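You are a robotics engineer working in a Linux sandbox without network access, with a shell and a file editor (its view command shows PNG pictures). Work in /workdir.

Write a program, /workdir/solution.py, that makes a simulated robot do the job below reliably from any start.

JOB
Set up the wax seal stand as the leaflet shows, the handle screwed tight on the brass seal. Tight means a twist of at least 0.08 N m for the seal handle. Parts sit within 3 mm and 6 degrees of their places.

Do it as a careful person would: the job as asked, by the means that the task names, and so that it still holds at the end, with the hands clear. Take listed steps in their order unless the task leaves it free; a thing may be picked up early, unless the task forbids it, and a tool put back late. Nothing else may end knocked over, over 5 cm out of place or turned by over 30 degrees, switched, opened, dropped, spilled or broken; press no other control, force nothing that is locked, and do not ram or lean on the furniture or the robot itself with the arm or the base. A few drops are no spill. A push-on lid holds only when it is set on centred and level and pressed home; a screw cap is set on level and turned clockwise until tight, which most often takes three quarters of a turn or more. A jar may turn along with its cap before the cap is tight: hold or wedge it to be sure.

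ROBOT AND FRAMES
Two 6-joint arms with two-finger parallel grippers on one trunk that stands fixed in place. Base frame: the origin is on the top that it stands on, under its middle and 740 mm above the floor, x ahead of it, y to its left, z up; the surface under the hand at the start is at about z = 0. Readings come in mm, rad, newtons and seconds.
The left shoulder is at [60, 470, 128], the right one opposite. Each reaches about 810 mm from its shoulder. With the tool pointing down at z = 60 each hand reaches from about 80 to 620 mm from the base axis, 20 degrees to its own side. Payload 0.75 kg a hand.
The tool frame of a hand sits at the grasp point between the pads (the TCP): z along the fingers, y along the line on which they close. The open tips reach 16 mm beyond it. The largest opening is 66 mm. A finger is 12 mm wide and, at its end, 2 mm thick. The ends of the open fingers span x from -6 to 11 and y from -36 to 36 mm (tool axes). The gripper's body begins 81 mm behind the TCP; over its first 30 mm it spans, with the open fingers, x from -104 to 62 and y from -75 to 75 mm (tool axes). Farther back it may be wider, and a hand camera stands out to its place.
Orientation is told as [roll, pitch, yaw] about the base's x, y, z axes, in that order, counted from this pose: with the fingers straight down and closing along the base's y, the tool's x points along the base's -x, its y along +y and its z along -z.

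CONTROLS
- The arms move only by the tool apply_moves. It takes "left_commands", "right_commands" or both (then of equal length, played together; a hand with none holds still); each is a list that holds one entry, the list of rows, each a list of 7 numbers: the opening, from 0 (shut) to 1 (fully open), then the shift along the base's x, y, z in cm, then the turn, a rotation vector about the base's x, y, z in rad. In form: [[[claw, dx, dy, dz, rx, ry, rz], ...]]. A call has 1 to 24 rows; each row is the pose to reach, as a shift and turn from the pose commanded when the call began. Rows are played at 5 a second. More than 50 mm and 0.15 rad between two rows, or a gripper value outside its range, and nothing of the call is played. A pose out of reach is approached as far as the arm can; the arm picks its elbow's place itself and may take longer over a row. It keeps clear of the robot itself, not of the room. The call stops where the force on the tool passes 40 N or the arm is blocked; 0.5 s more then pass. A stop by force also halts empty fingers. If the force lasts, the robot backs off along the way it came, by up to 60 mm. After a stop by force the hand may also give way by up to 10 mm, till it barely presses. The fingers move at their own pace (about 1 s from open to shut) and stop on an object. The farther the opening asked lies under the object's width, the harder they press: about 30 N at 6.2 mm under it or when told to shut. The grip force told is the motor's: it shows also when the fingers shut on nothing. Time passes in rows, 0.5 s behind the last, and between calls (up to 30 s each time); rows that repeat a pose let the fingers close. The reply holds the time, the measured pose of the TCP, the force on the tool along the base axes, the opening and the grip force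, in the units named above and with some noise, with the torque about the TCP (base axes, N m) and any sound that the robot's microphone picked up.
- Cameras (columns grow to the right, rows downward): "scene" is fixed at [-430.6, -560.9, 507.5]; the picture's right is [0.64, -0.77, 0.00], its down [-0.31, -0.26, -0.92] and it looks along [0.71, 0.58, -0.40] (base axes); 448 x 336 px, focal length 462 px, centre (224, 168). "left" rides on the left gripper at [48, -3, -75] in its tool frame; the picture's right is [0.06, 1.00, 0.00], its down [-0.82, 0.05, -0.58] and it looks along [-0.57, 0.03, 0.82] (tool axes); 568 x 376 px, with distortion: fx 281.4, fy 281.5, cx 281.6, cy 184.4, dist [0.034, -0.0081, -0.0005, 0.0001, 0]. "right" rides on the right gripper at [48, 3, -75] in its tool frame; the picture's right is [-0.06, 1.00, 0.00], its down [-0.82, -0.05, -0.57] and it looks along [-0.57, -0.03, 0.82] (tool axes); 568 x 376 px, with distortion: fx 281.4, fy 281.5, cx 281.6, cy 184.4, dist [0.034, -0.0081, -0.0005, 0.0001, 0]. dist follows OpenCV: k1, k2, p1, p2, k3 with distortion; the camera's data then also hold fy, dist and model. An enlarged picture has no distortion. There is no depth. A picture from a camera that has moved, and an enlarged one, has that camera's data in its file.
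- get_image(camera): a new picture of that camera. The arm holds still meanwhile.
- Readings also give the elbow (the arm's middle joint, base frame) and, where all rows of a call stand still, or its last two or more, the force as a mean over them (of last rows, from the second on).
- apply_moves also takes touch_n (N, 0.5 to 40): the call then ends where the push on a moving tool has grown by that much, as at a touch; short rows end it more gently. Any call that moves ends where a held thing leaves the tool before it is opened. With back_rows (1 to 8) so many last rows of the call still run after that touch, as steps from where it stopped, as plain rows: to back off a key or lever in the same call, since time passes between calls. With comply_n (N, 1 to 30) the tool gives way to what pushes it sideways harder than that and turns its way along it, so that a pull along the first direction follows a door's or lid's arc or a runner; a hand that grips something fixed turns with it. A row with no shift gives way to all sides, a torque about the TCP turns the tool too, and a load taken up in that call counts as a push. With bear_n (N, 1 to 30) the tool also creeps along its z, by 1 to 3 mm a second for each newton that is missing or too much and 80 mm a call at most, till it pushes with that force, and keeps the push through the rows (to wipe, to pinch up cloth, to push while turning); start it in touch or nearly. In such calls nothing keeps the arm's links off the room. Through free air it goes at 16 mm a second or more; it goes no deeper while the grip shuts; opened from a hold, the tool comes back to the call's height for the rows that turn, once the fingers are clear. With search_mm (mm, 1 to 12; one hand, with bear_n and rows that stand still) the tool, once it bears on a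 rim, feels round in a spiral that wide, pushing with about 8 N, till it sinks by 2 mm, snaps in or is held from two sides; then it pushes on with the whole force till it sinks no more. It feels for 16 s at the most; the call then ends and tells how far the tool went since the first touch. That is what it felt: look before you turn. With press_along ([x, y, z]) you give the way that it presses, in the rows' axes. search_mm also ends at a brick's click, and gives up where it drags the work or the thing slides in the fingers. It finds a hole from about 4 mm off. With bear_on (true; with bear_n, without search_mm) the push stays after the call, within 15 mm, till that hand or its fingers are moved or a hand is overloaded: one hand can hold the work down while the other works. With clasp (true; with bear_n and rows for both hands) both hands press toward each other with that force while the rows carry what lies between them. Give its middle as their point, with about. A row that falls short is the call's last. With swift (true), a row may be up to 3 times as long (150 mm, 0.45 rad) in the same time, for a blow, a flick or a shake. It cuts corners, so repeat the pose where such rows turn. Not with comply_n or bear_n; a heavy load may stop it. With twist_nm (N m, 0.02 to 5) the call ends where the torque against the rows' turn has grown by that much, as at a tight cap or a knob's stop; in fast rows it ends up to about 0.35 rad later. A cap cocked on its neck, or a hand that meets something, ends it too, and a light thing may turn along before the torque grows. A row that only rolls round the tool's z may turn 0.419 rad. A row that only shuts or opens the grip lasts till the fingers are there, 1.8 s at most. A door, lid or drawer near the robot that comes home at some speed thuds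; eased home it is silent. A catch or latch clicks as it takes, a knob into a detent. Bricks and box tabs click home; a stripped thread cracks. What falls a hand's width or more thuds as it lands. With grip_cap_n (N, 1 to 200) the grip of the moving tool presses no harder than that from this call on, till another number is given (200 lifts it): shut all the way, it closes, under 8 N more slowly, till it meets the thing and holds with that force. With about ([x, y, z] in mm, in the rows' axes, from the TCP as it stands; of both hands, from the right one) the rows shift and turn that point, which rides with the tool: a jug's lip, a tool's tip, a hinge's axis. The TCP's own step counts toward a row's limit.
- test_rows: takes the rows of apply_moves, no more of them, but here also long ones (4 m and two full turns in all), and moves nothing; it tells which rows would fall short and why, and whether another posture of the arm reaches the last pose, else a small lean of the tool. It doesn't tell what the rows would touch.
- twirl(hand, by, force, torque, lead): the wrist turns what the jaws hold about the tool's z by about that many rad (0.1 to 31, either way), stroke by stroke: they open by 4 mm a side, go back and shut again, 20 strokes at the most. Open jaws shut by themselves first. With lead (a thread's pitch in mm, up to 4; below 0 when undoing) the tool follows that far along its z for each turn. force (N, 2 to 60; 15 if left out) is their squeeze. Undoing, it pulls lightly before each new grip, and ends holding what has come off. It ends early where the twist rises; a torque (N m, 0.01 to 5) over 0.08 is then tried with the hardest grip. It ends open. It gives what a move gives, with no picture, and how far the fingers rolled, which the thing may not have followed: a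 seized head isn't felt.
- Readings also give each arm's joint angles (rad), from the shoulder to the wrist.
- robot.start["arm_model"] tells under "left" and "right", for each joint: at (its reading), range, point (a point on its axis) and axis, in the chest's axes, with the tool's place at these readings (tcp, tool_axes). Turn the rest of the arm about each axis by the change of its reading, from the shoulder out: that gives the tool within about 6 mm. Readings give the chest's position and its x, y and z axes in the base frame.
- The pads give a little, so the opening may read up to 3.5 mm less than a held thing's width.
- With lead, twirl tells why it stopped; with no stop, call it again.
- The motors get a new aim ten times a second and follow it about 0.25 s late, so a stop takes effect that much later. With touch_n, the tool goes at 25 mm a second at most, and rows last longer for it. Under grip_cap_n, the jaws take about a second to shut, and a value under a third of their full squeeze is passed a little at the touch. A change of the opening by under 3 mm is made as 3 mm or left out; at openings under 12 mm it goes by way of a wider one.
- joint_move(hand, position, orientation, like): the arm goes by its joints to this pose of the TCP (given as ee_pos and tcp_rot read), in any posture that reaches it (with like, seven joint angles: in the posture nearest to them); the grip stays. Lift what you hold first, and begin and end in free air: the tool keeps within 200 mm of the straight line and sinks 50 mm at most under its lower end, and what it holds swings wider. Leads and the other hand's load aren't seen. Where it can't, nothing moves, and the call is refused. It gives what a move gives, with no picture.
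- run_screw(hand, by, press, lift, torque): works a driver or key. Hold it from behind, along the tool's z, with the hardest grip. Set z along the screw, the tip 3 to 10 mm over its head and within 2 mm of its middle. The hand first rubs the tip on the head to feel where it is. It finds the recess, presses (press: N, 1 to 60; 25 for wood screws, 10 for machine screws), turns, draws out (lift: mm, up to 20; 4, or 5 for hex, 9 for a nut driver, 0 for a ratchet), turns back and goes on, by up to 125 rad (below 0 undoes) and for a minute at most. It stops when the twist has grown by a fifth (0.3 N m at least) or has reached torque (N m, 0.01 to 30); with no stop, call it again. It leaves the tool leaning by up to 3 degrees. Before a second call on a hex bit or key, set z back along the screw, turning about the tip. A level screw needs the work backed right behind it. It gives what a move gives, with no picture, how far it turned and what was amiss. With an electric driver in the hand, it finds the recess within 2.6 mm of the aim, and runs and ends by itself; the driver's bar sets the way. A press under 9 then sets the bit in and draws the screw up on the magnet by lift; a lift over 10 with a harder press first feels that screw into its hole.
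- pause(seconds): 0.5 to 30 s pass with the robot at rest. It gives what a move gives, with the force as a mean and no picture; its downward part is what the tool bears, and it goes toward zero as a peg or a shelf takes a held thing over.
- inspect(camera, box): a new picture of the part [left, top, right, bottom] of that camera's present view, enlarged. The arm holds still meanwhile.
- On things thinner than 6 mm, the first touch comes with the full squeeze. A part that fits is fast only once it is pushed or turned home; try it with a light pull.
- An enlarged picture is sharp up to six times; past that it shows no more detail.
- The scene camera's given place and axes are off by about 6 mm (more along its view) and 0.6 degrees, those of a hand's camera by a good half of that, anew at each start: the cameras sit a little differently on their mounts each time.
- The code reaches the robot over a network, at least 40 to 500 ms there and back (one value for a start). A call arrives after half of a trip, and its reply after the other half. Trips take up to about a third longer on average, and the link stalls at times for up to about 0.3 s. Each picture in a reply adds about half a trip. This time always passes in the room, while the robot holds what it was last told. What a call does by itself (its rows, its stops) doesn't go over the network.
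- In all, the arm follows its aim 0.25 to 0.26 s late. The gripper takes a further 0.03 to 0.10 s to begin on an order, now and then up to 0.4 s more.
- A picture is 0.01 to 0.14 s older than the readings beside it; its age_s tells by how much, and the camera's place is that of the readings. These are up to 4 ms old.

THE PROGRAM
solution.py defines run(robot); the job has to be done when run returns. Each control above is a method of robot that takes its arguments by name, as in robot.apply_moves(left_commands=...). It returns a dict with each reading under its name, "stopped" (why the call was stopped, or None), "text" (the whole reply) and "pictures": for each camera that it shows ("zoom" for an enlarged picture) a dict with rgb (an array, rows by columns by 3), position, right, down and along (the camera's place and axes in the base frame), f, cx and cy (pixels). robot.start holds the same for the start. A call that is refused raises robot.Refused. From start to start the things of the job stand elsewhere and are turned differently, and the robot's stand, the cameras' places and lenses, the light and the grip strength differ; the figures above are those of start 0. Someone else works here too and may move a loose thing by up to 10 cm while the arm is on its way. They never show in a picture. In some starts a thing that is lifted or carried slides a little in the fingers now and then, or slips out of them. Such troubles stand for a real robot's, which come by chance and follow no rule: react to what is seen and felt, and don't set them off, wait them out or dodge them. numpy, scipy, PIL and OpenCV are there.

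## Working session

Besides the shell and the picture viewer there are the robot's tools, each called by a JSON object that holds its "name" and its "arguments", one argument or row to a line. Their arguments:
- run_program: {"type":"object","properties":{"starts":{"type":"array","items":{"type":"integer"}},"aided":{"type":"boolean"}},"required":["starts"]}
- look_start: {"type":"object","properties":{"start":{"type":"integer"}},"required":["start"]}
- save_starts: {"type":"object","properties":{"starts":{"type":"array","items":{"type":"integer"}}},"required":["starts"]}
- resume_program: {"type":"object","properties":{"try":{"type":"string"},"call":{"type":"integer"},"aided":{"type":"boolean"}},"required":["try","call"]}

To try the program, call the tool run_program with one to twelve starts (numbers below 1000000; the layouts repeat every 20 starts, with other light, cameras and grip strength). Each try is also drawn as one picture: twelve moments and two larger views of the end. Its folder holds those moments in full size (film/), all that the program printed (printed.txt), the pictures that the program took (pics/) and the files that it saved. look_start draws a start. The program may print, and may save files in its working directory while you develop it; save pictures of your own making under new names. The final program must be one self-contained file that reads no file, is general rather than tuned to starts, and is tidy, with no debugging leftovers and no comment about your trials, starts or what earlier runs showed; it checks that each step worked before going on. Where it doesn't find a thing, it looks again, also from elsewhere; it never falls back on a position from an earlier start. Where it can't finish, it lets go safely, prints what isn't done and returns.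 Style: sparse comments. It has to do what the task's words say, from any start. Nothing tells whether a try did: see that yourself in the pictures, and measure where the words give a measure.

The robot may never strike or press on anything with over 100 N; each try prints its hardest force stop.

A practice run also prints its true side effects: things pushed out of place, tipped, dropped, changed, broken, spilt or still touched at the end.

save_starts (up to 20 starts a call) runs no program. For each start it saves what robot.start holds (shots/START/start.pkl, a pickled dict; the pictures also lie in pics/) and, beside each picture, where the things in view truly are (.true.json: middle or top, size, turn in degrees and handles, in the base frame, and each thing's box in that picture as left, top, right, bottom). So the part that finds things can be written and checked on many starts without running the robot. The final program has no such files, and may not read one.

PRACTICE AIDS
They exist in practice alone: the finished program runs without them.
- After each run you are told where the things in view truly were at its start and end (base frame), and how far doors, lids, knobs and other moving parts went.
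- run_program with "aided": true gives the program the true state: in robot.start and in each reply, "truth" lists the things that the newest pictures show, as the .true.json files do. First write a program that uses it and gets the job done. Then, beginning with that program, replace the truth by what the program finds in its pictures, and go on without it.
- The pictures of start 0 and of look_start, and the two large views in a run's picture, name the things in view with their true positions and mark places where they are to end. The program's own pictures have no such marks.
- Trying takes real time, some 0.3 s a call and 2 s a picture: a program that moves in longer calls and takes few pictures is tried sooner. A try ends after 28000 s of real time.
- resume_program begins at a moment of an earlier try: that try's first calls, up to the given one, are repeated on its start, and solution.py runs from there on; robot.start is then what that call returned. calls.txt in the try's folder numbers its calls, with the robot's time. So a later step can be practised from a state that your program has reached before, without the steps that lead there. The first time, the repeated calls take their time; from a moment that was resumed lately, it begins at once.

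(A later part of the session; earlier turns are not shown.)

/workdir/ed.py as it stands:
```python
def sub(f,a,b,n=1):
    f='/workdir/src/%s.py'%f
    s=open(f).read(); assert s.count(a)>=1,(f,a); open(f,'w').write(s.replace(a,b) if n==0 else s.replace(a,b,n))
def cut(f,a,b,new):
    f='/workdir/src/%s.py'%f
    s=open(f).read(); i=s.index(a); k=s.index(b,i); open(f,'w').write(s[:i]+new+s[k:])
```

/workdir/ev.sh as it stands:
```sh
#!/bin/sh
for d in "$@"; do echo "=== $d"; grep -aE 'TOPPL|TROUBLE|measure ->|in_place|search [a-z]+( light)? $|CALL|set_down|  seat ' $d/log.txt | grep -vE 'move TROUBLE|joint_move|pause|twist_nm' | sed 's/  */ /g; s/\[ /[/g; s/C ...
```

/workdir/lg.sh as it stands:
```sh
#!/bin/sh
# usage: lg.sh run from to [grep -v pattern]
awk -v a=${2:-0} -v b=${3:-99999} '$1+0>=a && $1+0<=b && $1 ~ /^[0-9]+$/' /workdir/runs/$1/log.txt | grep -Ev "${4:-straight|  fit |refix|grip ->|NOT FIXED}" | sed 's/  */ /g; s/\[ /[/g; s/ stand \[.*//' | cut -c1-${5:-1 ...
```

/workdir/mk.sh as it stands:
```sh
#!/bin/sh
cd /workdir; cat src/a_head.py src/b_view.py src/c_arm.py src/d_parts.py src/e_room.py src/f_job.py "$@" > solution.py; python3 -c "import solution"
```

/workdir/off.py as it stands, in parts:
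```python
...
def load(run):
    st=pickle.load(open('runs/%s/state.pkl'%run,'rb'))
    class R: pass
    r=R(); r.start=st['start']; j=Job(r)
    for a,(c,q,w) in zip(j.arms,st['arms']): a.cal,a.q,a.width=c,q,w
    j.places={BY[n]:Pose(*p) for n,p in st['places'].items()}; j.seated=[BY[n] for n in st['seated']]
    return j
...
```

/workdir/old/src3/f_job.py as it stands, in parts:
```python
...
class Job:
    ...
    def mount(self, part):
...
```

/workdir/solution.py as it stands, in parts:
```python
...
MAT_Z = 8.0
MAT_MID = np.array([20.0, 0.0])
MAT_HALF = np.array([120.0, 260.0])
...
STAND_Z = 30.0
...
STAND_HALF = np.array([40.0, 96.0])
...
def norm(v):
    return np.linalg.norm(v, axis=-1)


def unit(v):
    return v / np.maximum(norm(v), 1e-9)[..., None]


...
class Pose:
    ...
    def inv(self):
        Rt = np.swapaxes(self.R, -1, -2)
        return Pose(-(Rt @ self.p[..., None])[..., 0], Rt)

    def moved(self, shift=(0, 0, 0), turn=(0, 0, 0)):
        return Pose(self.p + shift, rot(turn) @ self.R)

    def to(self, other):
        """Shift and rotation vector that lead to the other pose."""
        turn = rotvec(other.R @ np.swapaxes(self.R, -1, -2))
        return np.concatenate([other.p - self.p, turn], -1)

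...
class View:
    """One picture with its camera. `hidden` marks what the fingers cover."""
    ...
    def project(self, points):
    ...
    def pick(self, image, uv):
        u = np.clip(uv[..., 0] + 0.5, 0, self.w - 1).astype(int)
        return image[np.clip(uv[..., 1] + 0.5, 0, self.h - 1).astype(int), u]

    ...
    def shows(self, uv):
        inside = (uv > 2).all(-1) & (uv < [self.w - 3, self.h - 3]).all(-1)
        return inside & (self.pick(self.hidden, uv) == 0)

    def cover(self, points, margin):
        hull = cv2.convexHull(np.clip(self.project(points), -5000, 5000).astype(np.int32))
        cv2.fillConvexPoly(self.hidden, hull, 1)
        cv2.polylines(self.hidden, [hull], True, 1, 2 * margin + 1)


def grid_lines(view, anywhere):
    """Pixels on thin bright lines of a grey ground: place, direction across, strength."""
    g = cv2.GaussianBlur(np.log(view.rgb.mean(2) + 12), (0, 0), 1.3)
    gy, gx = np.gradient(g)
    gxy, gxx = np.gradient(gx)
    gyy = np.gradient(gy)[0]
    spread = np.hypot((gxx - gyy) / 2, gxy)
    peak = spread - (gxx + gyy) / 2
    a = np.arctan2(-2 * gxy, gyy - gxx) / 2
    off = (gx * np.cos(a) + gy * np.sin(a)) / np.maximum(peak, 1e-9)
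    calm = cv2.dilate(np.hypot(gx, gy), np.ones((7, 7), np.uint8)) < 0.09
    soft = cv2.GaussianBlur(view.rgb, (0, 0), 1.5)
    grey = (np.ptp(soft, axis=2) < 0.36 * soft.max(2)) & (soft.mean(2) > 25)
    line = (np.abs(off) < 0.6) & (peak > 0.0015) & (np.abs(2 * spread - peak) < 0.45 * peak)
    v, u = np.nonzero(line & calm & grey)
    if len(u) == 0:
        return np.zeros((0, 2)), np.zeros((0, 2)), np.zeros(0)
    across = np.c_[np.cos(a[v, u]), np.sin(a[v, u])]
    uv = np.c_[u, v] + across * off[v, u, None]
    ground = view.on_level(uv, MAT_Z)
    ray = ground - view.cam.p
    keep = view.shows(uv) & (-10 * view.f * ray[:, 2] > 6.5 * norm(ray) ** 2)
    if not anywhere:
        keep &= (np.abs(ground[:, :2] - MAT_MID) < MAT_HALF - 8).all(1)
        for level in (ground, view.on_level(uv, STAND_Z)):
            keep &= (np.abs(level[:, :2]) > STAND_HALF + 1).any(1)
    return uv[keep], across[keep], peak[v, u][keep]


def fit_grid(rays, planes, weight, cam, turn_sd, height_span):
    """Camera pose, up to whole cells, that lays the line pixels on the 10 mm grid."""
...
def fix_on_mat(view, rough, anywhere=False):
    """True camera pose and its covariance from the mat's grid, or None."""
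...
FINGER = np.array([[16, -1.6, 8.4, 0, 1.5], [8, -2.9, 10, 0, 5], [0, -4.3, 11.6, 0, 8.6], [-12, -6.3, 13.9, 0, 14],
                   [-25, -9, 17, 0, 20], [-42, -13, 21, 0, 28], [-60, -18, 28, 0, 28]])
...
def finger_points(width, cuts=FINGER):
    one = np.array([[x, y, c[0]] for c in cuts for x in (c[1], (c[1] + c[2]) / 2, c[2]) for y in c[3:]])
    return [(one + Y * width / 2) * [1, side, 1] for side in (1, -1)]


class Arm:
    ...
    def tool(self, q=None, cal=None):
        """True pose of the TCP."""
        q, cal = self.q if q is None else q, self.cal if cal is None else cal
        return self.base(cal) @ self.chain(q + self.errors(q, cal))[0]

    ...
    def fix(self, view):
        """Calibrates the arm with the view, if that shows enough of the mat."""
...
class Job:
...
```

{"name": "run_program", "arguments": {
  "starts": [80,83,91,94]
}}

```text
start 80: the program ran to its end; ended at 12 s after 10 calls; force stops 0; side effects: none; picture: runs/030_start80/film.png
truly, at the start (base frame, mm): tea light middle [281.0, -31.0, 15.0], turned 124.0 degrees; wax stove middle [317.0, -195.0, 35.0], turned -108.0 degrees; melting spoon middle [261.0, 191.0, 11.0], turned 158.0 degrees; brass seal middle [103.0, -192.0, 21.0], turned 160.0 degrees; seal handle middle [158.0, -219.0, 20.0], turned 135.0 degrees; marble stand middle [195.0, -75.0, 47.0], turned -90.0 degrees; wax seal board middle [215.0, -75.0, 10.0], turned -90.0 degrees; wax seal stand leaflet middle [481.0, -130.0, 133.0], turned -92.0 degrees; jute twine middle [530.0, -505.0, 37.0], turned 90.0 degrees
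truly, at the end (base frame, mm): tea light middle [281.0, -31.0, 15.0], turned 124.0 degrees; wax stove middle [317.0, -195.0, 35.0], turned -108.0 degrees; melting spoon middle [261.0, 191.0, 11.0], turned 158.0 degrees; brass seal middle [103.0, -192.0, 21.0], turned 160.0 degrees; seal handle middle [158.0, -219.0, 20.0], turned 135.0 degrees; marble stand middle [195.0, -75.0, 47.0], turned -90.0 degrees; wax seal board middle [215.0, -75.0, 10.0], turned -90.0 degrees; wax seal stand leaflet middle [481.0, -130.0, 133.0], turned -92.0 degrees; envelope pack middle [520.0, 415.0, 10.0], turned -83.0 degrees; jute twine middle [530.0, -505.0, 37.0], turned 90.0 degrees
EXC Trouble('the mat was not found')
['the tea light is not in its place', 'the stove is not in its place', 'the spoon is not in its place', 'the seal is not in its place', 'the handle is not in its place', 'the handle is not screwed tight']

start 83: the program ran to its end; ended at 975 s after 258 calls; force stops 0; side effects: none; picture: runs/030_start83/film.png
truly, at the start (base frame, mm): tea light middle [290.0, 8.0, 15.0], turned -75.0 degrees; wax stove middle [281.0, -138.0, 35.0], turned 162.0 degrees; melting spoon middle [241.0, 254.0, 15.0], turned 14.0 degrees; brass seal middle [125.0, -185.0, 21.0], turned -173.0 degrees; seal handle middle [300.0, -233.0, 17.0], turned -90.0 degrees; wax seal stand leaflet middle [480.0, 91.0, 133.0], turned -86.0 degrees; marble stand middle [195.0, 25.0, 47.0], turned -90.0 degrees; wax seal board middle [215.0, 25.0, 10.0], turned -90.0 degrees; jute twine middle [530.0, -405.0, 37.0], turned 90.0 degrees
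truly, at the end (base frame, mm): tea light middle [156.0, 184.0, 27.0], turned 90.0 degrees; wax stove middle [281.0, -138.0, 35.0], turned 162.0 degrees; melting spoon middle [241.0, 254.0, 15.0], turned 14.0 degrees; brass seal middle [125.0, -185.0, 21.0], turned -173.0 degrees; seal handle middle [300.0, -233.0, 17.0], turned -90.0 degrees; jute twine middle [530.0, -405.0, 37.0], turned 90.0 degrees; wax seal stand leaflet middle [480.0, 91.0, 133.0], turned -86.0 degrees; marble stand middle [195.0, 25.0, 47.0], turned -90.0 degrees; wax seal board middle [215.0, 25.0, 10.0], turned -90.0 degrees
EXC Lost('no way was found to take the tea light')
['the tea light is not in its place', 'the stove is not in its place', 'the spoon is not in its place', 'the seal is not in its place', 'the handle is not in its place', 'the handle is not screwed tight']

start 91: the program ran to its end; ended at 1273 s after 745 calls; force stops 0; side effects: none; picture: runs/030_start91/film.png
truly, at the start (base frame, mm): tea light middle [369.0, -92.0, 15.0], turned -30.0 degrees; wax stove middle [341.0, -221.0, 35.0], turned -157.0 degrees; melting spoon middle [357.0, 219.0, 11.0], turned 5.0 degrees; brass seal middle [162.0, 113.0, 21.0], turned -104.0 degrees; seal handle middle [238.0, -200.0, 20.0], turned -27.0 degrees; marble stand middle [245.0, -25.0, 47.0], turned -90.0 degrees; wax seal board middle [265.0, -25.0, 10.0], turned -90.0 degrees; wax seal stand leaflet middle [545.0, -77.0, 133.0], turned -91.0 degrees
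truly, at the end (base frame, mm): tea light middle [244.0, -25.0, 30.0], turned -83.0 degrees; wax stove middle [245.0, -26.0, 50.0], turned -90.0 degrees; melting spoon middle [245.0, 18.0, 80.0], turned -90.0 degrees; brass seal middle [245.0, -93.0, 36.0], turned 88.0 degrees; seal handle middle [245.0, -93.0, 75.0], turned 137.0 degrees; jute twine middle [580.0, -455.0, 37.0], turned 90.0 degrees; envelope pack middle [570.0, 465.0, 10.0], turned -83.0 degrees; wax seal stand leaflet middle [545.0, -77.0, 133.0], turned -91.0 degrees; marble stand middle [245.0, -25.0, 47.0], turned -90.0 degrees; wax seal board middle [265.0, -25.0, 10.0], turned -90.0 degrees

start 94: the program ran to its end; ended at 2053 s after 953 calls; force stops 0; side effects: none; picture: runs/030_start94/film.png
truly, at the start (base frame, mm): tea light middle [298.0, 97.0, 15.0], turned 177.0 degrees; wax stove middle [298.0, -86.0, 35.0], turned -18.0 degrees; melting spoon middle [91.0, 231.0, 11.0], turned -125.0 degrees; brass seal middle [117.0, -133.0, 21.0], turned 107.0 degrees; seal handle middle [28.0, -265.0, 12.0], turned -123.0 degrees; wax seal stand leaflet middle [479.0, 112.0, 133.0], turned -90.0 degrees; marble stand middle [195.0, 25.0, 47.0], turned -90.0 degrees; wax seal board middle [215.0, 25.0, 10.0], turned -90.0 degrees; jute twine middle [530.0, -405.0, 37.0], turned 90.0 degrees
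truly, at the end (base frame, mm): tea light middle [195.0, 26.0, 30.0], turned -22.0 degrees; wax stove middle [195.0, 26.0, 50.0], turned 0.0 degrees; melting spoon middle [195.0, 70.0, 80.0], turned -90.0 degrees; brass seal middle [195.0, -43.0, 36.0], turned 88.0 degrees; seal handle middle [195.0, -43.0, 75.0], turned 59.0 degrees; jute twine middle [530.0, -405.0, 37.0], turned 90.0 degrees; envelope pack middle [520.0, 515.0, 10.0], turned -83.0 degrees; wax seal stand leaflet middle [479.0, 112.0, 133.0], turned -90.0 degrees; marble stand middle [195.0, 25.0, 47.0], turned -90.0 degrees
```

```bash
cd /workdir; cat runs/030_start80/log.txt | cut -c1-200 | head -30; ls runs/030_start80/pics; python3 - <<'E'
import cv2,glob,numpy as np
fs=sorted(glob.glob('/workdir/runs/030_start80/pics/*.png'))
ims=[cv2.resize(cv2.imread(f),(568,376)) for f in fs if 'scene' not in f][-6:]
while len(ims)<6: ims.append(ims[0]*0)
cv2.imwrite('/workdir/v/a.png',np.vstack([np.hstack(ims[:3]),np.hstack(ims[3:])]))
E
```

```text
   0  survey 
  10   survey TROUBLE the mat was not found
Traceback (most recent call last):
  File "solution.py", line 1750, in run
    try: job.survey(); BEFORE(job); job.work()
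         ~~~~~~~~~~^^
  File "solution.py", line 1673, in g
    try: r = f(*a, **k)
             ~^^^^^^^^^
  File "solution.py", line 1211, in survey
    first = [self.find_mat(arm) for arm in self.arms]
             ~~~~~~~~~~~~~^^^^^
  File "solution.py", line 1208, in find_mat
    raise Trouble("the mat was not found")
<run_path>.Trouble: the mat was not found
  10  leave 
  10   empty_hands 
  10  UNDONE ['the tea light is not in its place', 'the stove is not in its place', 'the spoon is not in its place', 'the seal is not in its place', 'the handle is not in its place', 'the handle is no
  10  end cpu 1 {}
  10  rss 141
000_left.json
000_left.png
000_right.json
000_right.png
000_scene.json
000_scene.png
002_left.json
002_left.png
004_left.json
004_left.png
007_left.json
007_left.png
009_left.json
009_left.png
012_left.json
012_left.png
```

View /workdir/v/a.png

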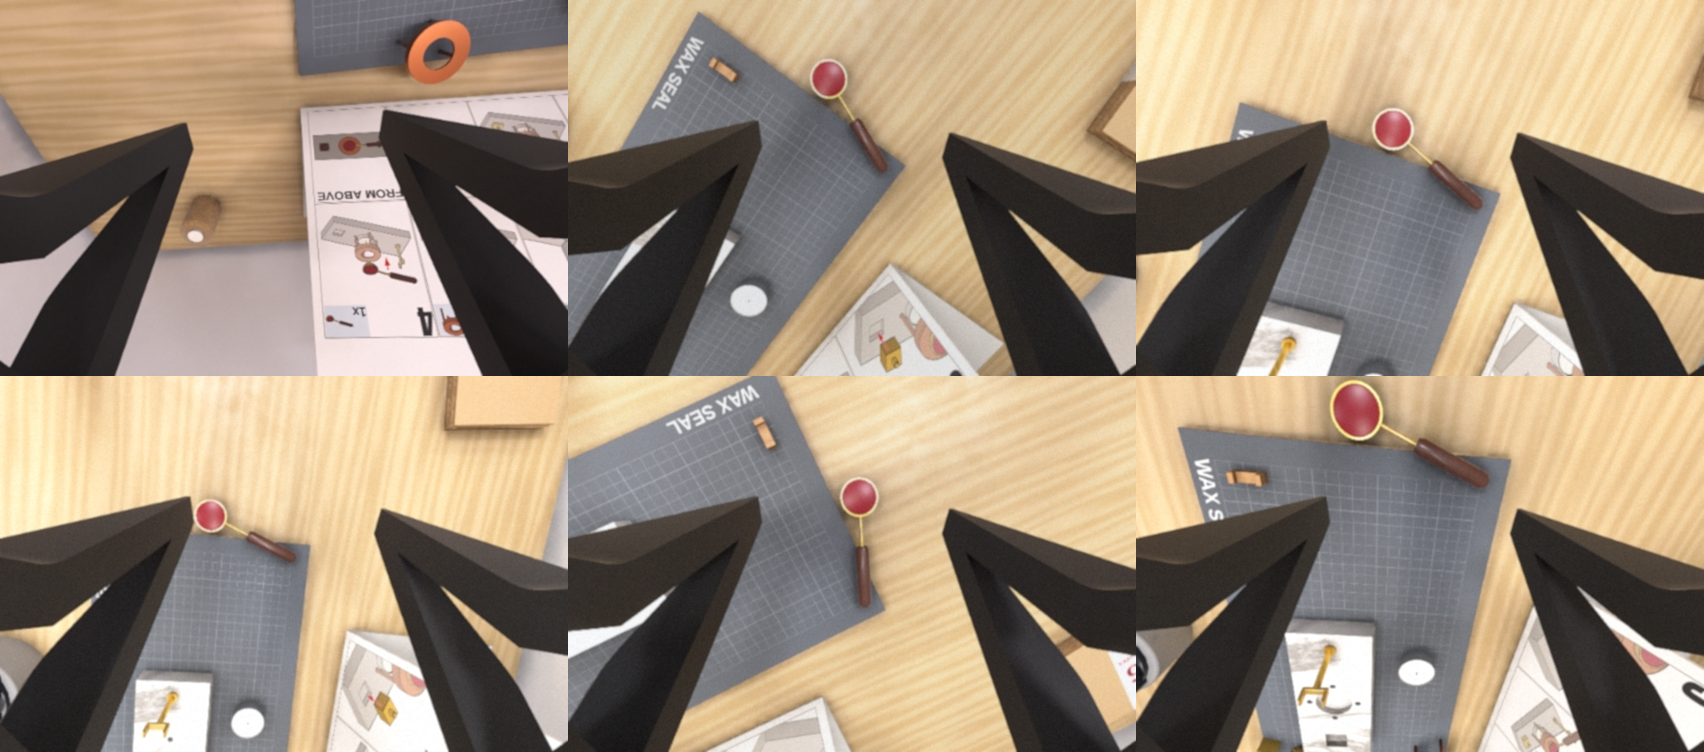

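```bash
cd /workdir; cat off.py; cat > t13.py <<'E'
import sys,json,glob,numpy as np,cv2
from solution import *
import solution as S
d=sys.argv[1]
for f in sorted(glob.glob(d+'/pics/*_left.json'))[1:7]:
    pic=json.load(open(f)); pic['rgb']=cv2.imread(f[:-4]+'png')[...,::-1]
    v=View(pic)
    uv,ac,st=grid_lines(v,True)
    print(f,len(uv),v.cam.p)
    rays = v.rays(uv)
    planes = unit(np.cross(rays, v.rays(uv + ac[:, ::-1] * [1, -1])))
    weight = np.minimum(st / np.percentile(st, 80), 1)
    fits=[fit_grid(rays, planes, weight, v.cam.moved(turn=t), .04, 25) for t in [np.zeros(3),0.04 * X, -0.04 * X, 0.04 * Y, -0.04 * Y]]
    for share, cam, cov, good, crossing, number in fits:
        b=[]
        for k in (0,1):
            sets = [st[good & (crossing == k) & (number % 5 == j)] for j in range(5)]
            bold = np.array([s.sum() / (len(s) + 3) for s in sets]); b.append(bold.max()/np.sort(bold)[-2])
        print('   %.2f'%share,(v.cam.to(cam)*[1,1,1,57,57,57]).round(1),np.round(b,2))
E
python3 t13.py runs/030_start80
```

```text
import sys,pickle,time,numpy as np
exec(''.join(open('src/%s.py'%n).read() for n in 'a_head b_view c_arm d_parts e_room f_job'.split()))
np.set_printoptions(suppress=True,linewidth=200,precision=2)
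BY={p.name:p for p in PARTS}
def load(run):
    st=pickle.load(open('runs/%s/state.pkl'%run,'rb'))
    class R: pass
    r=R(); r.start=st['start']; j=Job(r)
    for a,(c,q,w) in zip(j.arms,st['arms']): a.cal,a.q,a.width=c,q,w
    j.places={BY[n]:Pose(*p) for n,p in st['places'].items()}; j.seated=[BY[n] for n in st['seated']]
    return j
def why(j,arm,qs,blocks,width=66):
    balls=hand_balls(width); out=[]
    for q in qs:
        P=arm.tool(q)(balls[:,:3]); fo,ha=arm_balls(arm,q)
        d=np.array([b.distance(P)-balls[:,3] for b in blocks]); i,k=np.unravel_index(d.argmin(),d.shape)
        d2=np.array([b.distance(fo)-45 for b in blocks]); i2=d2.min(1).argmin()
        o=j.other(arm); th=np.concatenate(arm_balls(o,o.q)); el=arm.chain(q)[2][2]
        print(q,arm.tool(q).p.round(),'hand %.0f blk %s ball %s | fore %.0f %s | elbow %.0f | other %.0f'%(d.min(),blocks[i].pose.p.round(),balls[k],d2.min(),blocks[i2].pose.p.round(),55-arm.sign*(el[1]-arm.points[1,1]),norm(np.r_[fo,ha][:,None]-th).min()-100))
runs/030_start80/pics/002_left.json 7816 [243.  183.2 297.8]
   0.35 [ 0.6  5.2 -5.7  0.2 -1.   2.1] [1.52 1.5 ]
   0.35 [ 0.5  3.7 -5.   0.6 -1.1  2.1] [1.61 1.5 ]
   0.36 [ 0.6 -2.8 -6.4 -0.1 -1.   2.1] [1.59 1.51]
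   0.36 [-8.6  5.1 -5.5  0.3 -0.9  2. ] [1.49 1.49]
   0.34 [ 8.7  5.2 -5.4  0.3 -1.4  2.2] [1.58 1.52]
runs/030_start80/pics/004_left.json 10615 [224.7 201.3 259.6]
   0.40 [-5.  -1.5 -1.6  1.3 -2.5  2. ] [1.67 1.63]
   0.42 [-4.5 -3.4 -0.1  1.8 -2.5  1.9] [1.64 1.63]
   0.41 [ -5.  -10.1  -2.3   1.   -2.5   2. ] [1.64 1.66]
   0.40 [-13.   -2.1  -0.6   1.5  -2.1   1.9] [1.68 1.64]
   0.38 [-7.5 -1.5 -2.1  1.3 -3.1  2. ] [1.68 1.66]
runs/030_start80/pics/007_left.json 6828 [278.6 210.7 327.8]
   0.18 [  8.5  11.2 -11.9  -2.7   0.6   3.5] [1.29 1.42]
   0.27 [ 5.2 14.9 -9.9 -1.6 -0.   3.5] [1.28 1.47]
   0.14 [ 13.5  18.5 -14.9  -4.1   1.5   3.5] [1.32 1.2 ]
   0.14 [ 11.1  15.8 -15.3  -3.6   2.9   3.6] [1.01 1.13]
   0.24 [ 4.5  4.2 -9.3 -1.6 -1.9  3.4] [1.32 1.56]
runs/030_start80/pics/009_left.json 10036 [208.6 170.1 275.9]
   0.48 [ -4.3 -15.8  -2.2   2.9  -2.1   1.7] [1.69 1.6 ]
   0.48 [ -4.4 -16.3  -2.    3.   -2.1   1.7] [1.69 1.6 ]
   0.47 [ -4.1 -25.2  -2.5   2.8  -2.1   1.7] [1.67 1.61]
   0.47 [-14.  -15.   -2.6   2.8  -2.    1.7] [1.67 1.61]
   0.48 [ -4.5 -16.2  -2.    3.   -2.1   1.7] [1.68 1.6 ]
runs/030_start80/pics/012_left.json 7924 [258.9 210.4 229.8]
   0.48 [  6.3 -13.1  -0.2   2.   -1.3   1.8] [1.56 1.37]
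   0.50 [ 5.8 -3.5  0.2  2.1 -1.4  1.8] [1.56 1.38]
   0.47 [  6.9 -12.5  -0.8   1.8  -1.1   1.8] [1.56 1.38]
   0.48 [ -2.4 -11.9  -1.2   1.6  -0.9   1.8] [1.6 1.4]
   0.49 [  5.6 -13.4   0.2   2.1  -1.4   1.8] [1.55 1.37]
```

```bash
cd /workdir; cat > t14.py <<'E'
import sys,json,glob,numpy as np,cv2,re
from solution import *
seen=set()
for d in sorted(glob.glob('runs/0[23]*')):
    s=int(d.split('start')[1])
    if s in seen or int(d[5:8])<22: continue
    seen.add(s); out=''
    for side in ('left','right'):
        fs=sorted(glob.glob(d+'/pics/*_%s.json'%side))
        if len(fs)<2: continue
        f=fs[1]
        pic=json.load(open(f)); pic['rgb']=cv2.imread(f[:-4]+'png')[...,::-1]
        v=View(pic); soft=cv2.GaussianBlur(v.rgb,(0,0),1.5)+4
        w=np.log(soft[...,0]/soft[...,2]); m=soft.mean(2)
        uv,ac,st=grid_lines(v,True)
        ww=v.pick(w,uv); mm=v.pick(m,uv)
        wood=np.median(w[:20])
        fx=fit_grid(v.rays(uv),unit(np.cross(v.rays(uv), v.rays(uv + ac[:, ::-1] * [1, -1]))),np.minimum(st / np.percentile(st, 80), 1),v.cam,.04,25)
        out+=' | n %5d mat %.2f (%3d) top %.2f (%3d) warm %.2f share %.2f'%(len(uv),np.percentile(ww,20),np.percentile(mm,20),wood,np.median(m[:20]),(ww>np.percentile(ww,10)+.2).mean(),fx[0])
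    print('%3d'%s,out)
E
python3 t14.py
```

```text
  0  | n  3648 mat 0.04 ( 43) top 0.50 (180) warm 0.21 share 0.93 | n  5439 mat 0.12 ( 90) top 0.56 (158) warm 0.08 share 0.87
  1  | n  6890 mat -0.10 (103) top 0.38 (198) warm 0.41 share 0.59 | n  7135 mat -0.06 ( 83) top 0.45 (149) warm 0.39 share 0.64
 10  | n  6432 mat 0.01 ( 94) top 0.48 (175) warm 0.13 share 0.82 | n  7055 mat -0.05 (112) top 0.43 (204) warm 0.39 share 0.67
  3  | n  8582 mat -0.16 (107) top 0.30 (184) warm 0.28 share 0.63 | n  6495 mat -0.06 ( 74) top 0.44 (165) warm 0.30 share 0.73
  4  | n  5408 mat -0.00 ( 78) top 0.49 (167) warm 0.24 share 0.80 | n  7336 mat -0.13 ( 83) top 0.37 (167) warm 0.35 share 0.65
  5  | n  4142 mat -0.01 ( 62) top 0.47 (181) warm 0.39 share 0.72 | n  7552 mat -0.04 ( 77) top 0.44 (160) warm 0.22 share 0.79
  7  | n  6227 mat -0.02 ( 97) top 0.40 (184) warm 0.44 share 0.66 | n  8040 mat -0.03 (118) top 0.25 (214) warm 0.22 share 0.83
  8  | n  7470 mat -0.10 (101) top 0.37 (186) warm 0.27 share 0.63 | n  5692 mat -0.05 ( 95) top 0.46 (170) warm 0.17 share 0.91
 42  | n  6882 mat 0.03 ( 98) top 0.51 (178) warm 0.08 share 0.85 | n  5286 mat -0.00 ( 57) top 0.52 (148) warm 0.16 share 0.80
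 46  | n  7836 mat -0.06 (105) top 0.37 (213) warm 0.32 share 0.78 | n  5497 mat -0.02 ( 70) top 0.50 (141) warm 0.26 share 0.78
 49  | n  6658 mat -0.04 (102) top 0.40 (203) warm 0.45 share 0.50 | n  6042 mat -0.03 ( 94) top 0.42 (163) warm 0.19 share 0.82
 50  | n  7479 mat -0.05 ( 97) top 0.41 (173) warm 0.13 share 0.87 | n  7612 mat -0.09 (103) top 0.41 (191) warm 0.37 share 0.66
 51  | n  5764 mat -0.01 ( 95) top 0.46 (191) warm 0.29 share 0.75 | n  5264 mat 0.07 ( 77) top 0.56 (153) warm 0.16 share 0.84
 52  | n  4978 mat -0.02 ( 63) top 0.45 (168) warm 0.37 share 0.67 | n  6414 mat -0.06 ( 84) top 0.42 (168) warm 0.25 share 0.84
 53  | n  4731 mat 0.00 (102) top 0.47 (200) warm 0.18 share 0.88 | n  6622 mat -0.05 ( 77) top 0.45 (169) warm 0.45 share 0.63
 54  | n  7008 mat -0.00 ( 90) top 0.46 (170) warm 0.12 share 0.83 | n  6916 mat -0.06 (118) top 0.42 (209) warm 0.35 share 0.72
 55  | n  6396 mat -0.06 ( 98) top 0.42 (186) warm 0.24 share 0.82 | n  5551 mat -0.01 ( 75) top 0.50 (136) warm 0.14 share 0.85
 56  | n  7956 mat -0.09 (104) top 0.38 (195) warm 0.35 share 0.67 | n  7468 mat -0.06 ( 88) top 0.41 (186) warm 0.49 share 0.52
 57  | n  7349 mat -0.05 (107) top 0.41 (193) warm 0.37 share 0.65 | n  5856 mat -0.00 (102) top 0.48 (176) warm 0.13 share 0.91
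 58  | n  3711 mat 0.09 ( 41) top 0.57 (157) warm 0.22 share 0.84 | n  6203 mat -0.01 ( 98) top 0.47 (183) warm 0.17 share 0.85
 60  | n  5913 mat 0.02 (106) top 0.44 (202) warm 0.47 share 0.67 | n  6891 mat 0.03 ( 97) top 0.43 (167) warm 0.13 share 0.84
 61  | n  6579 mat -0.03 ( 99) top 0.42 (194) warm 0.34 share 0.70 | n  5607 mat -0.01 ( 76) top 0.49 (151) warm 0.34 share 0.60
 62  | n  6752 mat 0.08 ( 96) top 0.54 (172) warm 0.08 share 0.93 | n  4562 mat 0.10 ( 70) top 0.60 (162) warm 0.11 share 0.89
 63  | n  6152 mat -0.02 ( 91) top 0.44 (174) warm 0.17 share 0.88 | n  5751 mat -0.05 ( 93) top 0.45 (191) warm 0.30 share 0.75
 64  | n  4366 mat 0.09 ( 75) top 0.58 (156) warm 0.19 share 0.88 | n  5811 mat -0.01 ( 74) top 0.49 (146) warm 0.16 share 0.88
 65  | n  7137 mat -0.04 ( 96) top 0.42 (182) warm 0.62 share 0.20 | n  6506 mat -0.01 ( 71) top 0.48 (139) warm 0.14 share 0.75
 67  | n  5114 mat 0.03 (114) top 0.46 (207) warm 0.33 share 0.74 | n  6849 mat 0.06 (106) top 0.49 (179) warm 0.13 share 0.91
 68  | n  6888 mat 0.00 ( 86) top 0.47 (169) warm 0.12 share 0.88 | n  5007 mat -0.01 ( 66) top 0.53 (115) warm 0.05 share 0.83
 72  | n  7376 mat -0.10 (111) top 0.36 (204) warm 0.52 share 0.52 | n  8349 mat -0.11 (104) top 0.38 (193) warm 0.35 share 0.63
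 75  | n  4519 mat 0.07 ( 71) top 0.57 (132) warm 0.04 share 0.91 | n  4685 mat 0.11 ( 88) top 0.63 (157) warm 0.13 share 0.84
 77  | n  8179 mat -0.07 (125) top 0.35 (214) warm 0.43 share 0.50 | n  6337 mat 0.02 ( 99) top 0.43 (182) warm 0.13 share 0.90
 79  | n  5000 mat -0.02 ( 89) top 0.46 (171) warm 0.27 share 0.83 | n  6872 mat -0.09 ( 76) top 0.39 (152) warm 0.31 share 0.71
 13  | n  6901 mat -0.10 (121) top 0.34 (214) warm 0.42 share 0.64 | n  6932 mat -0.10 (110) top 0.39 (196) warm 0.55 share 0.48
  2  | n  7307 mat -0.00 (132) top 0.30 (221) warm 0.25 share 0.78 | n  4939 mat 0.06 ( 83) top 0.52 (170) warm 0.23 share 0.86
 16  | n  7206 mat -0.07 (102) top 0.41 (183) warm 0.29 share 0.77 | n  6004 mat -0.02 ( 74) top 0.49 (169) warm 0.26 share 0.68
 80  | n  7816 mat -0.06 (112) top 0.35 (192) warm 0.62 share 0.35
 83  | n  8579 mat -0.10 ( 91) top 0.37 (173) warm 0.30 share 0.64 | n  4646 mat -0.02 ( 40) top 0.50 (154) warm 0.17 share 0.83
 91  | n  8213 mat -0.12 (103) top 0.35 (183) warm 0.51 share 0.46 | n  6905 mat -0.01 ( 77) top 0.47 (158) warm 0.21 share 0.78
 94  | n  7349 mat -0.05 (106) top 0.39 (181) warm 0.19 share 0.80 | n  6146 mat -0.06 ( 94) top 0.44 (166) warm 0.26 share 0.83
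```

```bash
cd /workdir; python3 - <<'E'
from ed import *
sub('b_view','''    if not anywhere:
        keep &=''','''    if anywhere:
        warmth = np.log((soft[v, u, 0] + 4) / (soft[v, u, 2] + 4))
        keep &= warmth < min(np.percentile(warmth, 10) + 0.17, 0.3)
    else:
        keep &=''')
E
./mk.sh; cat > t15.py <<'E'
import sys,json,glob,numpy as np,cv2,re,pickle
from solution import *
def so(view,thr):
    cells = np.mgrid[-125:170:10, -295:300:10].reshape(2, -1).T
    kind = (np.abs(cells - MAT_MID) < MAT_HALF).all(1) * 1 + (np.abs(cells) < STAND_HALF).all(1)
    offsets = np.mgrid[0:551:50, -350:351:50, 0:1].reshape(3, -1).T
    uv = view.project(np.c_[cells, np.array([0, MAT_Z, STAND_Z])[kind]] + offsets[:, None])
    soft = cv2.GaussianBlur(view.rgb, (0, 0), 2)
    log = np.log(soft / np.median(view.pick(soft, grid_lines(view, True)[0]), 0) + 0.02)
    seen = np.where(log[..., 0] - log[..., 2] > thr, 0, np.where(log.mean(2) > 0.35, 2, 1))
    score = (np.where(view.pick(seen, uv) == kind, 1, -1) * view.shows(uv) * np.where(kind == 2, 3, 1)).sum(1)
    second, best = np.argsort(score)[-2:]
    return offsets[best], score[best], score[best]-score[second]
seen=set()
for d in sorted(glob.glob('runs/0[23]*')):
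    s=int(d.split('start')[1])
    if s in seen or int(d[5:8])<22: continue
    seen.add(s); out=''
    st=pickle.load(open(d+'/state.pkl','rb'))
    class R: pass
    r=R(); r.start=st['start']; j=Job(r)
    for a,(cal,_,_) in zip(j.arms,st['arms']):
        fs=sorted(glob.glob(d+'/pics/*_%s.json'%a.side))
        for f in fs[1:(6 if s==80 else 2)]:
            pic=json.load(open(f)); pic['rgb']=cv2.imread(f[:-4]+'png')[...,::-1]
            v=View(pic); tool=v.cam@a.mount.inv()
            for piece in finger_points(66, FINGER[:6]): v.cover(tool(piece), int(9*v.f/90))
            read=v.cam; fix=fix_on_mat(v,True,True)
            if not fix: out+=' | NOFIX'; continue
            v.cam=fix[0]; out+=' |'
            for thr in (.28,.22):
                o,sc,g=so(v,thr); out+=' %s %4d %3d'%('ok ' if norm((v.cam.p-o-read.p)[:2]-cal[18:20])<30 else 'BAD',sc,g)
    print('%3d'%s,out)
E
python3 t15.py
```

```text
  0  | ok   496  68 ok   488  72 | ok   688 124 ok   682 126
  1  | ok   897 311 ok   859 290 | ok   927 356 ok   907 346Traceback (most recent call last):
  File "/workdir/t15.py", line 19, in <module>
    st=pickle.load(open(d+'/state.pkl','rb'))
                   ~~~~^^^^^^^^^^^^^^^^^^^^^
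FileNotFoundError: [Errno 2] No such file or directory: 'runs/022_start10/state.pkl'
```

```bash
cd /workdir; sed -i "s|if s in seen or int(d\[5:8\])<22: continue|if s in seen or int(d[5:8])<22 or not glob.glob(d+'/state.pkl'): continue|" t15.py; python3 t15.py
```

```text
  0  | ok   496  68 ok   488  72 | ok   688 124 ok   682 126
  1  | ok   897 311 ok   859 290 | ok   927 356 ok   907 346
  3  | ok   699 109 ok   693 103 | ok   696 191 ok   692 191
  4  | ok   824 260 ok   792 258 | ok  1020 335 ok  1022 339
  5  | ok   673 238 ok   649 238 | ok   916 266 ok   900 248
  7  | ok   686 177 ok   678 175 | ok   669 162 ok   697 196
  8  | ok   661 175 ok   653 175 | ok   693 160 ok   687 160
 42  | ok   658 161 ok   624 127 | ok   623 157 ok   599 135
 46  | ok   890 283 ok   886 277 | ok   869 273 ok   819 217
 49  | ok   758 197 ok   744 183 | ok   744  88 ok   738  84
 50  | ok   664 148 ok   662 148 | ok   619  94 ok   615  94
 51  | ok   848 265 ok   828 255 | ok   861 268 ok   847 264
 52  | ok   751 229 ok   711 225 | ok   967 310 ok   951 310
 53  | ok  1027 352 ok  1009 342 | ok   851 239 ok   867 239
 54  | ok   786 202 ok   786 212 | ok   580  83 ok   578  83
 55  | ok   643 158 ok   639 156 | ok   694 179 ok   672 161
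 56  | ok   962 259 ok   950 251 | ok   972 348 ok   956 334
 57  | ok   587 113 ok   565 113 | ok   672 164 ok   674 164
 58  | ok   865 248 ok   851 248 | ok  1006 318 ok   998 330
 60  | ok   520 102 ok   506 102 | ok   662 116 ok   664 120
 61  | ok   950 311 ok   944 311 | ok   911 340 ok   899 320
 62  | ok   648 159 ok   638 159 | ok   624 158 ok   612 154
 63  | ok   700 115 ok   690 105 | ok   716 200 ok   708 200
 64  | ok   858 306 ok   832 298 | ok  1018 346 ok  1014 340
 65  | ok   685 235 ok   651 235 | ok   940 268 ok   930 260
 67  | ok   704 187 ok   690 187 | ok   693 163 ok   679 173
 68  | ok   613 150 ok   603 144 | ok   688 154 ok   626  76
 72  | ok   752 212 ok   736 212 | ok   940 318 ok   932 304
 75  | ok   648 178 ok   618 134 | ok   715 196 ok   693 194
 77  | ok   597 128 ok   583 124 | ok   677 166 ok   681 166
 79  | ok   867 223 ok   843 219 | ok   926 295 ok   922 283
 13  | ok   997 332 ok   993 338 | ok   845 227 ok   841 227
  2  | ok   646 165 ok   648 163 | ok   627 161 ok   623 159
 16  | ok   924 249 ok   916 249 | ok   962 384 ok   924 340
 80  | BAD  504  93 BAD  486  93 | BAD  455 139 BAD  453 139 | BAD  535  78 BAD  531  78 | BAD  431 144 BAD  427 142 | BAD  925 299 BAD  913 301
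 83  | ok   726 131 ok   724 137 | ok   752 229 ok   744 231
 91  | ok   879 280 ok   851 274 | ok   923 268 ok   907 266
 94  | ok   756 206 ok   752 208 | ok   576  82 ok   568  82
```

```bash
cd /workdir; ./ev.sh runs/030_start83 runs/030_start91 runs/030_start94 | cut -c1-2500; cat ov.py zm.py
```

```text
=== runs/030_start83
24 TOPPLE tea light 2|32 tea light [95.17 -17. 8.29] 0 0.69|42 set_down left |55 TOPPLED tea light [-32.05 160. 27.05] [-127.3 0. 127.3] 89.99999999999999|55 search tea light |64 tea light [-31.27 159.55 26.79] 90 0.34|73 tea light [-28.39 158.67 27.15] 90 0.13|73 search tea light |82 tea light [-31.3 159.47 26.85] 90 0.34|91 tea light [-28.84 159.07 27.22] 90 0.12|91 search tea light |100 tea light [-31.56 159.44 26.89] 90 0.37|109 tea light [-32.53 159.91 27.09] 90 0.12|109 search tea light |121 tea light [-28.76 158.38 27.24] 90 0.12|121 search tea light |125 reach_for TROUBLE no way was found to take the tea light|130 tea light [-31.49 159.45 26.88] 90 0.35|139 tea light [-41.78 161.9 27.05] 90 0.09|139 search tea light |149 tea light [-31.25 159.15 26.8 ] 90 0.31|158 tea light [-39.85 162.14 27.07] 90 0.09|158 search tea light |168 tea light [-31.5 158.64 26.88] 90 0.31|177 tea light [-30.38 154.51 27.14] 90 0.13|177 search tea light |186 tea light [-31.69 159.44 26.87] 90 0.35|186 reach_for TROUBLE no way was found to take the tea light|195 tea light [-29.09 158.16 27.13] 90 0.12|195 search tea light |205 tea light [-31.31 158.7 27.04] 90 0.32|213 tea light [-28.37 158.24 27.27] 90 0.13|213 search tea light |224 tea light [-39.03 155.02 31.07] 99 0.10|224 search tea light |233 tea light [-31.56 159.41 26.9 ] 90 0.34|242 tea light [-36.23 158.42 27.09] 90 0.06|242 search tea light |253 tea light [-42.28 157.49 27.12] 90 0.07|253 search tea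 light |257 reach_for TROUBLE no way was found to take the tea light|
=== runs/030_start91
36 TOPPLE tea light 1|44 tea light [124.38 -66.94 8.3 ] 0 0.67|53 set_down left |72 tea light [17.58 191.65 27.07] 90 0.43|83 set_down left |95 TOPPLED tea light [20. 200. 23.] [-90. 155.9 0. ] 180.0|95 search tea light |99 TOPPLE seal 1|108 seal [-86.33 126.03 23.31] 96 0.25|108 search seal |117 seal [-50.75 191.55 8.03] 0 0.76|126 set_down left |138 TOPPLED seal [-27.5 160. 20.05] [-127.3 0. 127.3] 89.99999999999999|138 search seal |151 tea light [21.69 198.69 23. ] 180 0.59|158 tea light [21.47 199.17 23. ] 180 0.61|167 set_down left |187 tea light [12.95 190.39 27. ] 90 0.36|196 seat left |305 OK tea light|316 stove [96.4 -195.58 7.96] 0 0.72|325 seat right |358 OK stove|368 spoon [156.81 248.38 13.2 ] 2 0.78|377 seat left |397 OK spoon|405 seal [-27.08 160.65 20.05] 90 0.77|414 set_down left |449 seal [75.45 -149.77 8.1 ] 0 0.83|458 seat right |510 OK seal|518 handle [23.39 -191.68 16.2 ] 84 0.74|527 set_down right |548 handle [-40.63 -158.99 7.99] 0 0.76|557 seat right |577 OK handle|731 OK spoon|736 OK handle|
=== runs/030_start94
26 TOPPLE tea light 1|36 tea light [103.05 72.47 8.02] 0 0.79|47 set_down left |66 tea light [-39.48 156.91 8.12] 0 0.67|74 tea light [-39.42 156.92 8.12] 0 0.66|87 tea light [-39.07 156.9 7.99] 0 0.81|96 set_down left |116 tea light [14.78 193.43 27.12] 90 0.47|125 set_down left |137 TOPPLED tea light [-40. 160. 23.] [-46.6 173.9 0. ] 180.0|137 search tea light |148 tea light [-38.72 159.87 22.85] 180 0.63|155 tea light [-38.71 160.01 22.83] 180 0.69|164 set_down left |194 tea light [-39.53 159.63 22.85] 180 0.64|202 tea light [-39.8 159.9 22.87] 180 0.68|211 set_down left |237 tea light [-39.81 160.3 22.84] 180 0.64|254 tea light [-39.89 160.3 22.87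] 180 0.68|261 reach_for TROUBLE no way was found to take the tea light|270 tea light [-39.78 160.09 22.81] 180 0.63|287 tea light [-39.57 159.9 22.83] 180 0.56|301 tea light [-39.93 160.1 22.94] 180 0.60|301 reach_for TROUBLE no way was found to take the tea light|306 tea light [-39.97 160.82 22.87] 180 0.50|315 set_down left |335 tea light [-39.96 159.55 23.08] 180 0.64|344 set_down left |362 tea light [-32.62 163.06 27.06] 90 0.40|371 set_down left |392 tea light [-43.75 156.89 7.94] 0 0.64|402 seat left |424 OK tea light|436 stove [102.99 -110.86 7.78] 0 0.32|442 take TROUBLE the stove was not gripped|458 OK tea light|469 stove [54.83 -195.06 7.88] 0 0.68|478 seat right |533 OK stove|541 spoon [-129.55 170.43 13.43] 3 0.63|550 seat left |587 in_place -> False spoon miss [0.45 -0.32 1.24 -0.1 -10.04 -0.17]|595 spoon [0.68 -0.25 82.52] 10 0.82|604 seat left |622 OK spoon|629 seal [-77.84 -157.66 8.03] 0 0.74|638 seat right |717 OK seal|725 handle [-139.87 -310. 7.59] 84 0.56|735 set_down right |757 handle [21.68 -202.45 7.98] 0 0.79|766 seat right |790 OK handle|939 OK spoon|944 OK handle|
from dp import *
import sys
ims=[]
for a in sys.argv[1:]:
    run,c=a.split(':'); c=int(c)
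    vs=views(run,lambda e:c-25<=e['call']<=c and e['held'])[-2:]
    part={p.name:p for p in PARTS}[vs[0].e['held']]
    for v in vs:
        pose=v.tool@v.hold; im=cv2.resize(bgr(v),None,fx=1.5,fy=1.5)
        for u in v.project(pose(part.outline(v,pose,200)[0])): cv2.circle(im,tuple(((u+.5)*1.5).astype(int)),1,(0,255,0),-1)
        for u in v.project(STAND_TOP.outline(v,Pose([.25,.1,0]),600)[0]): cv2.circle(im,tuple(((u+.5)*1.5).astype(int)),1,(0,0,255),-1)
        ims.append(im[:560,:848])
cv2.imwrite('v/a.png',np.vstack([np.hstack(ims[i:i+2]) for i in range(0,len(ims),2)]))
# zm.py out run:call,call ...  -> montage of the last zoom view at or before each call
import pickle,cv2,numpy as np,sys
ims=[]
for a in sys.argv[2:]:
    r,cs=a.split(':'); vs=pickle.load(open('runs/%s/views.pkl'%r,'rb'))
    for c in cs.split(','):
        wide=c.endswith('w'); c=int(c.rstrip('w'))
        v=[v for v in vs if (v['K'][0,0]>300)!=wide and v['call']<=c][-1]
        im=cv2.resize(v['rgb'],(426,282))[...,::-1].copy(); cv2.putText(im,'%s %d'%(r[9:],v['call']),(5,20),0,.7,(255,0,255),2); ims.append(im)
while len(ims)%4: ims.append(0*ims[0])
cv2.imwrite('v/%s.png'%sys.argv[1],np.vstack([np.hstack(ims[i:i+4]) for i in range(0,len(ims),4)]))
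```

```bash
cd /workdir; cat dp.py; python3 zm.py a 030_start83:64w,64,73w,73,139w,139,242w,242 030_start94:237w,237,254w,254 030_start91:196w,220,260,290; ./lg.sh 030_start94 160 310 'straight|grip|fit |refix' 150 | head -70
```

```text
from dv import *
exec(open('src/d_parts.py').read()+open('src/e_room.py').read())
NAMES={'tea light':TEA_LIGHT,'wax stove':STOVE,'melting spoon':SPOON,'brass seal':SEAL,'seal handle':HANDLE}
def mk2(e):
    v=mk(e); tool=Pose(*e['tool'])
    for pc in finger_points(e['width'],FINGER[:6]): v.cover(tool(pc),int(4*v.f/90))
    return v
def crop(view,shape,pose,size=200,half=None):
    uv=view.project(pose(shape.points)); c=(uv.min(0)+uv.max(0))/2; h=half or np.ptp(uv,axis=0).max()*.7+8; k=size/2/h
    M=np.array([[k,0,size/2-k*c[0]],[0,k,size/2-k*c[1]]]); im=cv2.warpAffine(view.rgb[...,::-1].astype('u1'),M,(size,size),flags=cv2.INTER_CUBIC)
    for u in view.project(pose(shape.outline(view,pose,120)[0])): cv2.circle(im,tuple((M@[*u,1]).round().astype(int)),1,(0,255,0),-1)
    return im
def views(run,pred=lambda e:True):
    out=[]
    for e in pickle.load(open('runs/%s/views.pkl'%run,'rb')):
        if pred(e):
            v=mk(e); v.tool=Pose(*e['tool']); v.grey=e['grey']; v.e=e; v.call=e['call']; v.hold=e['hold'] and Pose(*e['hold'])
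            for pc in finger_points(e['width'],FINGER[:6]): v.cover(v.tool(pc),int(v.f/90))
            out.append(v)
    return out
def bgr(v):
    im=v.rgb[...,::-1].astype('u1').copy(); cv2.putText(im,str(v.call),(5,20),0,.7,(255,0,255),2); return im
def P(p): return '%s %s'%(p.p.round(1),np.degrees(rotvec(p.R)).round(0))
 164 check_hold -> tea light part [-39.06 159.73 36.75] [-45.5 -173.6 -0.6]
 164 set_down left 
 169 check_hold -> tea light part [-40.52 161.93 46.47] [-47.4 173.5 0.5]
 173 let_go left
 176 move tea light
 176 reach_for tea light
 176 plan -> tea light left grasp [-32.04 164.59 22.04] [37.5 -139.8 12.2] lean 36 goal [16.02 -193.12 27.05] [46.7 80.9 -46.7] False
 180 find -> handle [-112.75 210.57 14.64] [-17.2 80.9 19.9] 0.31
 183 find -> tea light [-42.24 158.85 0.65] [-1.9 6.2 0.9] 0.88
 183 notice -> True
 183 plan -> tea light left grasp [-36.86 160.72 24.15] [31.5 -170.6 1.2] lean 7 goal [0. 0. 23.] [0. 0. 0.] True
 186 find -> seal [-41.08 161.91 10.08] [-10.1 6.1 156.4] 0.32
 186 find -> handle [-112.82 209.91 15.03] [-17.3 81.4 19.9] 0.31
 186 notice -> True
 186 plan -> tea light left grasp [-42.69 158.51 29.16] [179.9 -2.3 0. ] lean 0 goal [0. 0. 23.] [0. 0. 0.] True
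 190 find -> seal [13.1 31.09 30. ] [0. -0. -86.] 0.49
 193 find -> seal [-88.5 184.98 16.51] [-53.1 22.2 149.3] 0.41
 194 follow tea light 3 [-39.59 159.49 4.82] [-0.3 -0.6 -5. ] moved [0.1 1.07 -3.15 -0.25 -0.56 -3.54] 0.22
 194 measure -> tea light [-39.53 159.63 22.85] [125.5 129. 0. ] tilt 180 0.64
 194 plan -> tea light left grasp [-37.35 157.57 30.85] [66.5 167.2 0. ] lean 0 goal [-40. 160. 23.] [173.9 46.6 -0. ] False
 198 find -> seal [5.26 86.63 30. ] [-0. 0. 168.4] 0.31
 198 find -> tea light [-41.55 159.24 7.97] [-0. 0. 4.5] 0.56
 201 find -> seal [50.29 9.42 8.92] [11.6 10.1 -91.1] 0.38
 202 follow tea light 3 [-39.8 159.9 22.87] [-118.6 -135.3 0. ] moved [-0.27 0.27 0.02 0.03 0.08 5.9 ] 0.68
 202 measure -> tea light [-39.8 159.9 22.87] [-118.6 -135.3 0. ] tilt 180 0.68
 202 take left tea light 
 211 check_hold -> tea light part [-39.02 158.83 36.78] [-117.5 -135.8 -0.1]
 211 set_down left 
 216 check_hold -> tea light part [-39.81 158.34 49.62] [173.3 46.8 -0.6]
 220 let_go left
 223 move tea light
 223 reach_for tea light
 223 plan -> tea light left grasp [-47.96 155.41 22.04] [-157.4 -42.2 -51.2] lean 36 goal [16.02 -193.12 27.05] [46.7 80.9 -46.7] False
 226 find -> spoon [-129.41 169.66 13.05] [0.8 -1.4 55. ] 0.70
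 226 find -> seal [18.65 20.39 30. ] [0. -0. 66.4] 0.37
 228 find -> seal [-1.1 67.22 30. ] [-0. 0. 50.7] 0.33
 228 find -> tea light [-37.99 161.64 0.58] [2.2 -2.9 -0.5] 0.83
 228 notice -> True
 228 plan -> tea light left grasp [-41.51 158.81 24.34] [-168.3 -60.5 -5.4] lean 4 goal [0. 0. 23.] [0. 0. 0.] True
 231 find -> spoon [-129.62 169.57 13.06] [0.8 -1.2 55.1] 0.70
 231 find -> seal [18.72 28.61 32.74] [12.7 15.4 -153.4] 0.36
 231 notice -> True
 231 plan -> tea light left grasp [-38.38 159.21 28.18] [-70. -165. -0.4] lean 1 goal [0. 0. 23.] [0. 0. 0.] True
 233 find -> seal [39.56 76.38 30.15] [0.9 0. -13.9] 0.39
 233 find -> tea light [-41.63 159.32 7.97] [-0. 0. 14.2] 0.58
 236 find -> seal [50.48 5.9 9.33] [9.7 9.6 -92.1] 0.38
 237 follow tea light 3 [-39.67 160.43 4.89] [1.1 0.5 -7.7] moved [1.02 -1.12 -2.13 0.6 -0.16 -1.7 ] 0.22
 237 measure -> tea light [-39.81 160.3 22.84] [-178.7 21.7 0.1] tilt 180 0.64
 237 plan -> tea light left grasp [-48.73 162.5 21.89] [166.1 -20.2 53.9] lean 36 goal [16.02 -193.12 27.05] [46.7 80.9 -46.7] False
 243 find -> tea light [-37.75 159.4 0.05] [-1.2 -2.4 -0.6] 0.83
 243 notice -> True
 243 plan -> tea light left grasp [-41.55 160.94 23.88] [176.3 -32. 4. ] lean 3 goal [0. 0. 23.] [0. 0. 0.] True
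 247 find -> seal [-89.15 186.56 13.33] [44.4 -7.5 -138.5] 0.33
 247 notice -> True
 247 plan -> tea light left grasp [-40.56 158.7 28.17] [-153.7 -92.5 -1.3] lean 1 goal [0. 0. 23.] [0. 0. 0.] True
 250 find -> seal [57.77 6.7 12.07] [16.4 5. -77.1] 0.36
 253 find -> handle [-77.9 255.95 17.94] [74.8 60.5 -79.3] 0.32
 254 follow tea light 3 [-39.82 160.47 5.21] [1. -0.6 -0.6] moved [-0.81 -1.24 -1.81 0.04 -0.19 -2.67] 0.22
 254 measure -> tea light [-39.89 160.3 22.87] [-35.8 176.4 0.1] tilt 180 0.68
 254 plan -> tea light left grasp [-31.43 163.88 21.91] [28.8 -141.6 9.3] lean 36 goal [16.02 -193.12 27.05] [46.7 80.9 -46.7] False
 258 find -> handle [-111.98 209.97 14.93] [-18.3 81.1 20.6] 0.33
 261 find -> tea light [-42.7 159.66 0.89] [-0.6 6.6 4.2] 0.89
 261 notice -> True
 261 reach_for TROUBLE no way was found to take the tea light
 261 move TROUBLE no way was found to take the tea light
 261 empty_hands 
 261 review 
 261 move tea light
 261 reach_for tea light
 261 plan -> tea light left grasp [-42.94 159.78 25.07] [179. 6.6 -10.3] lean 7 goal [0. 0. 23.] [0. 0. 0.] True
```

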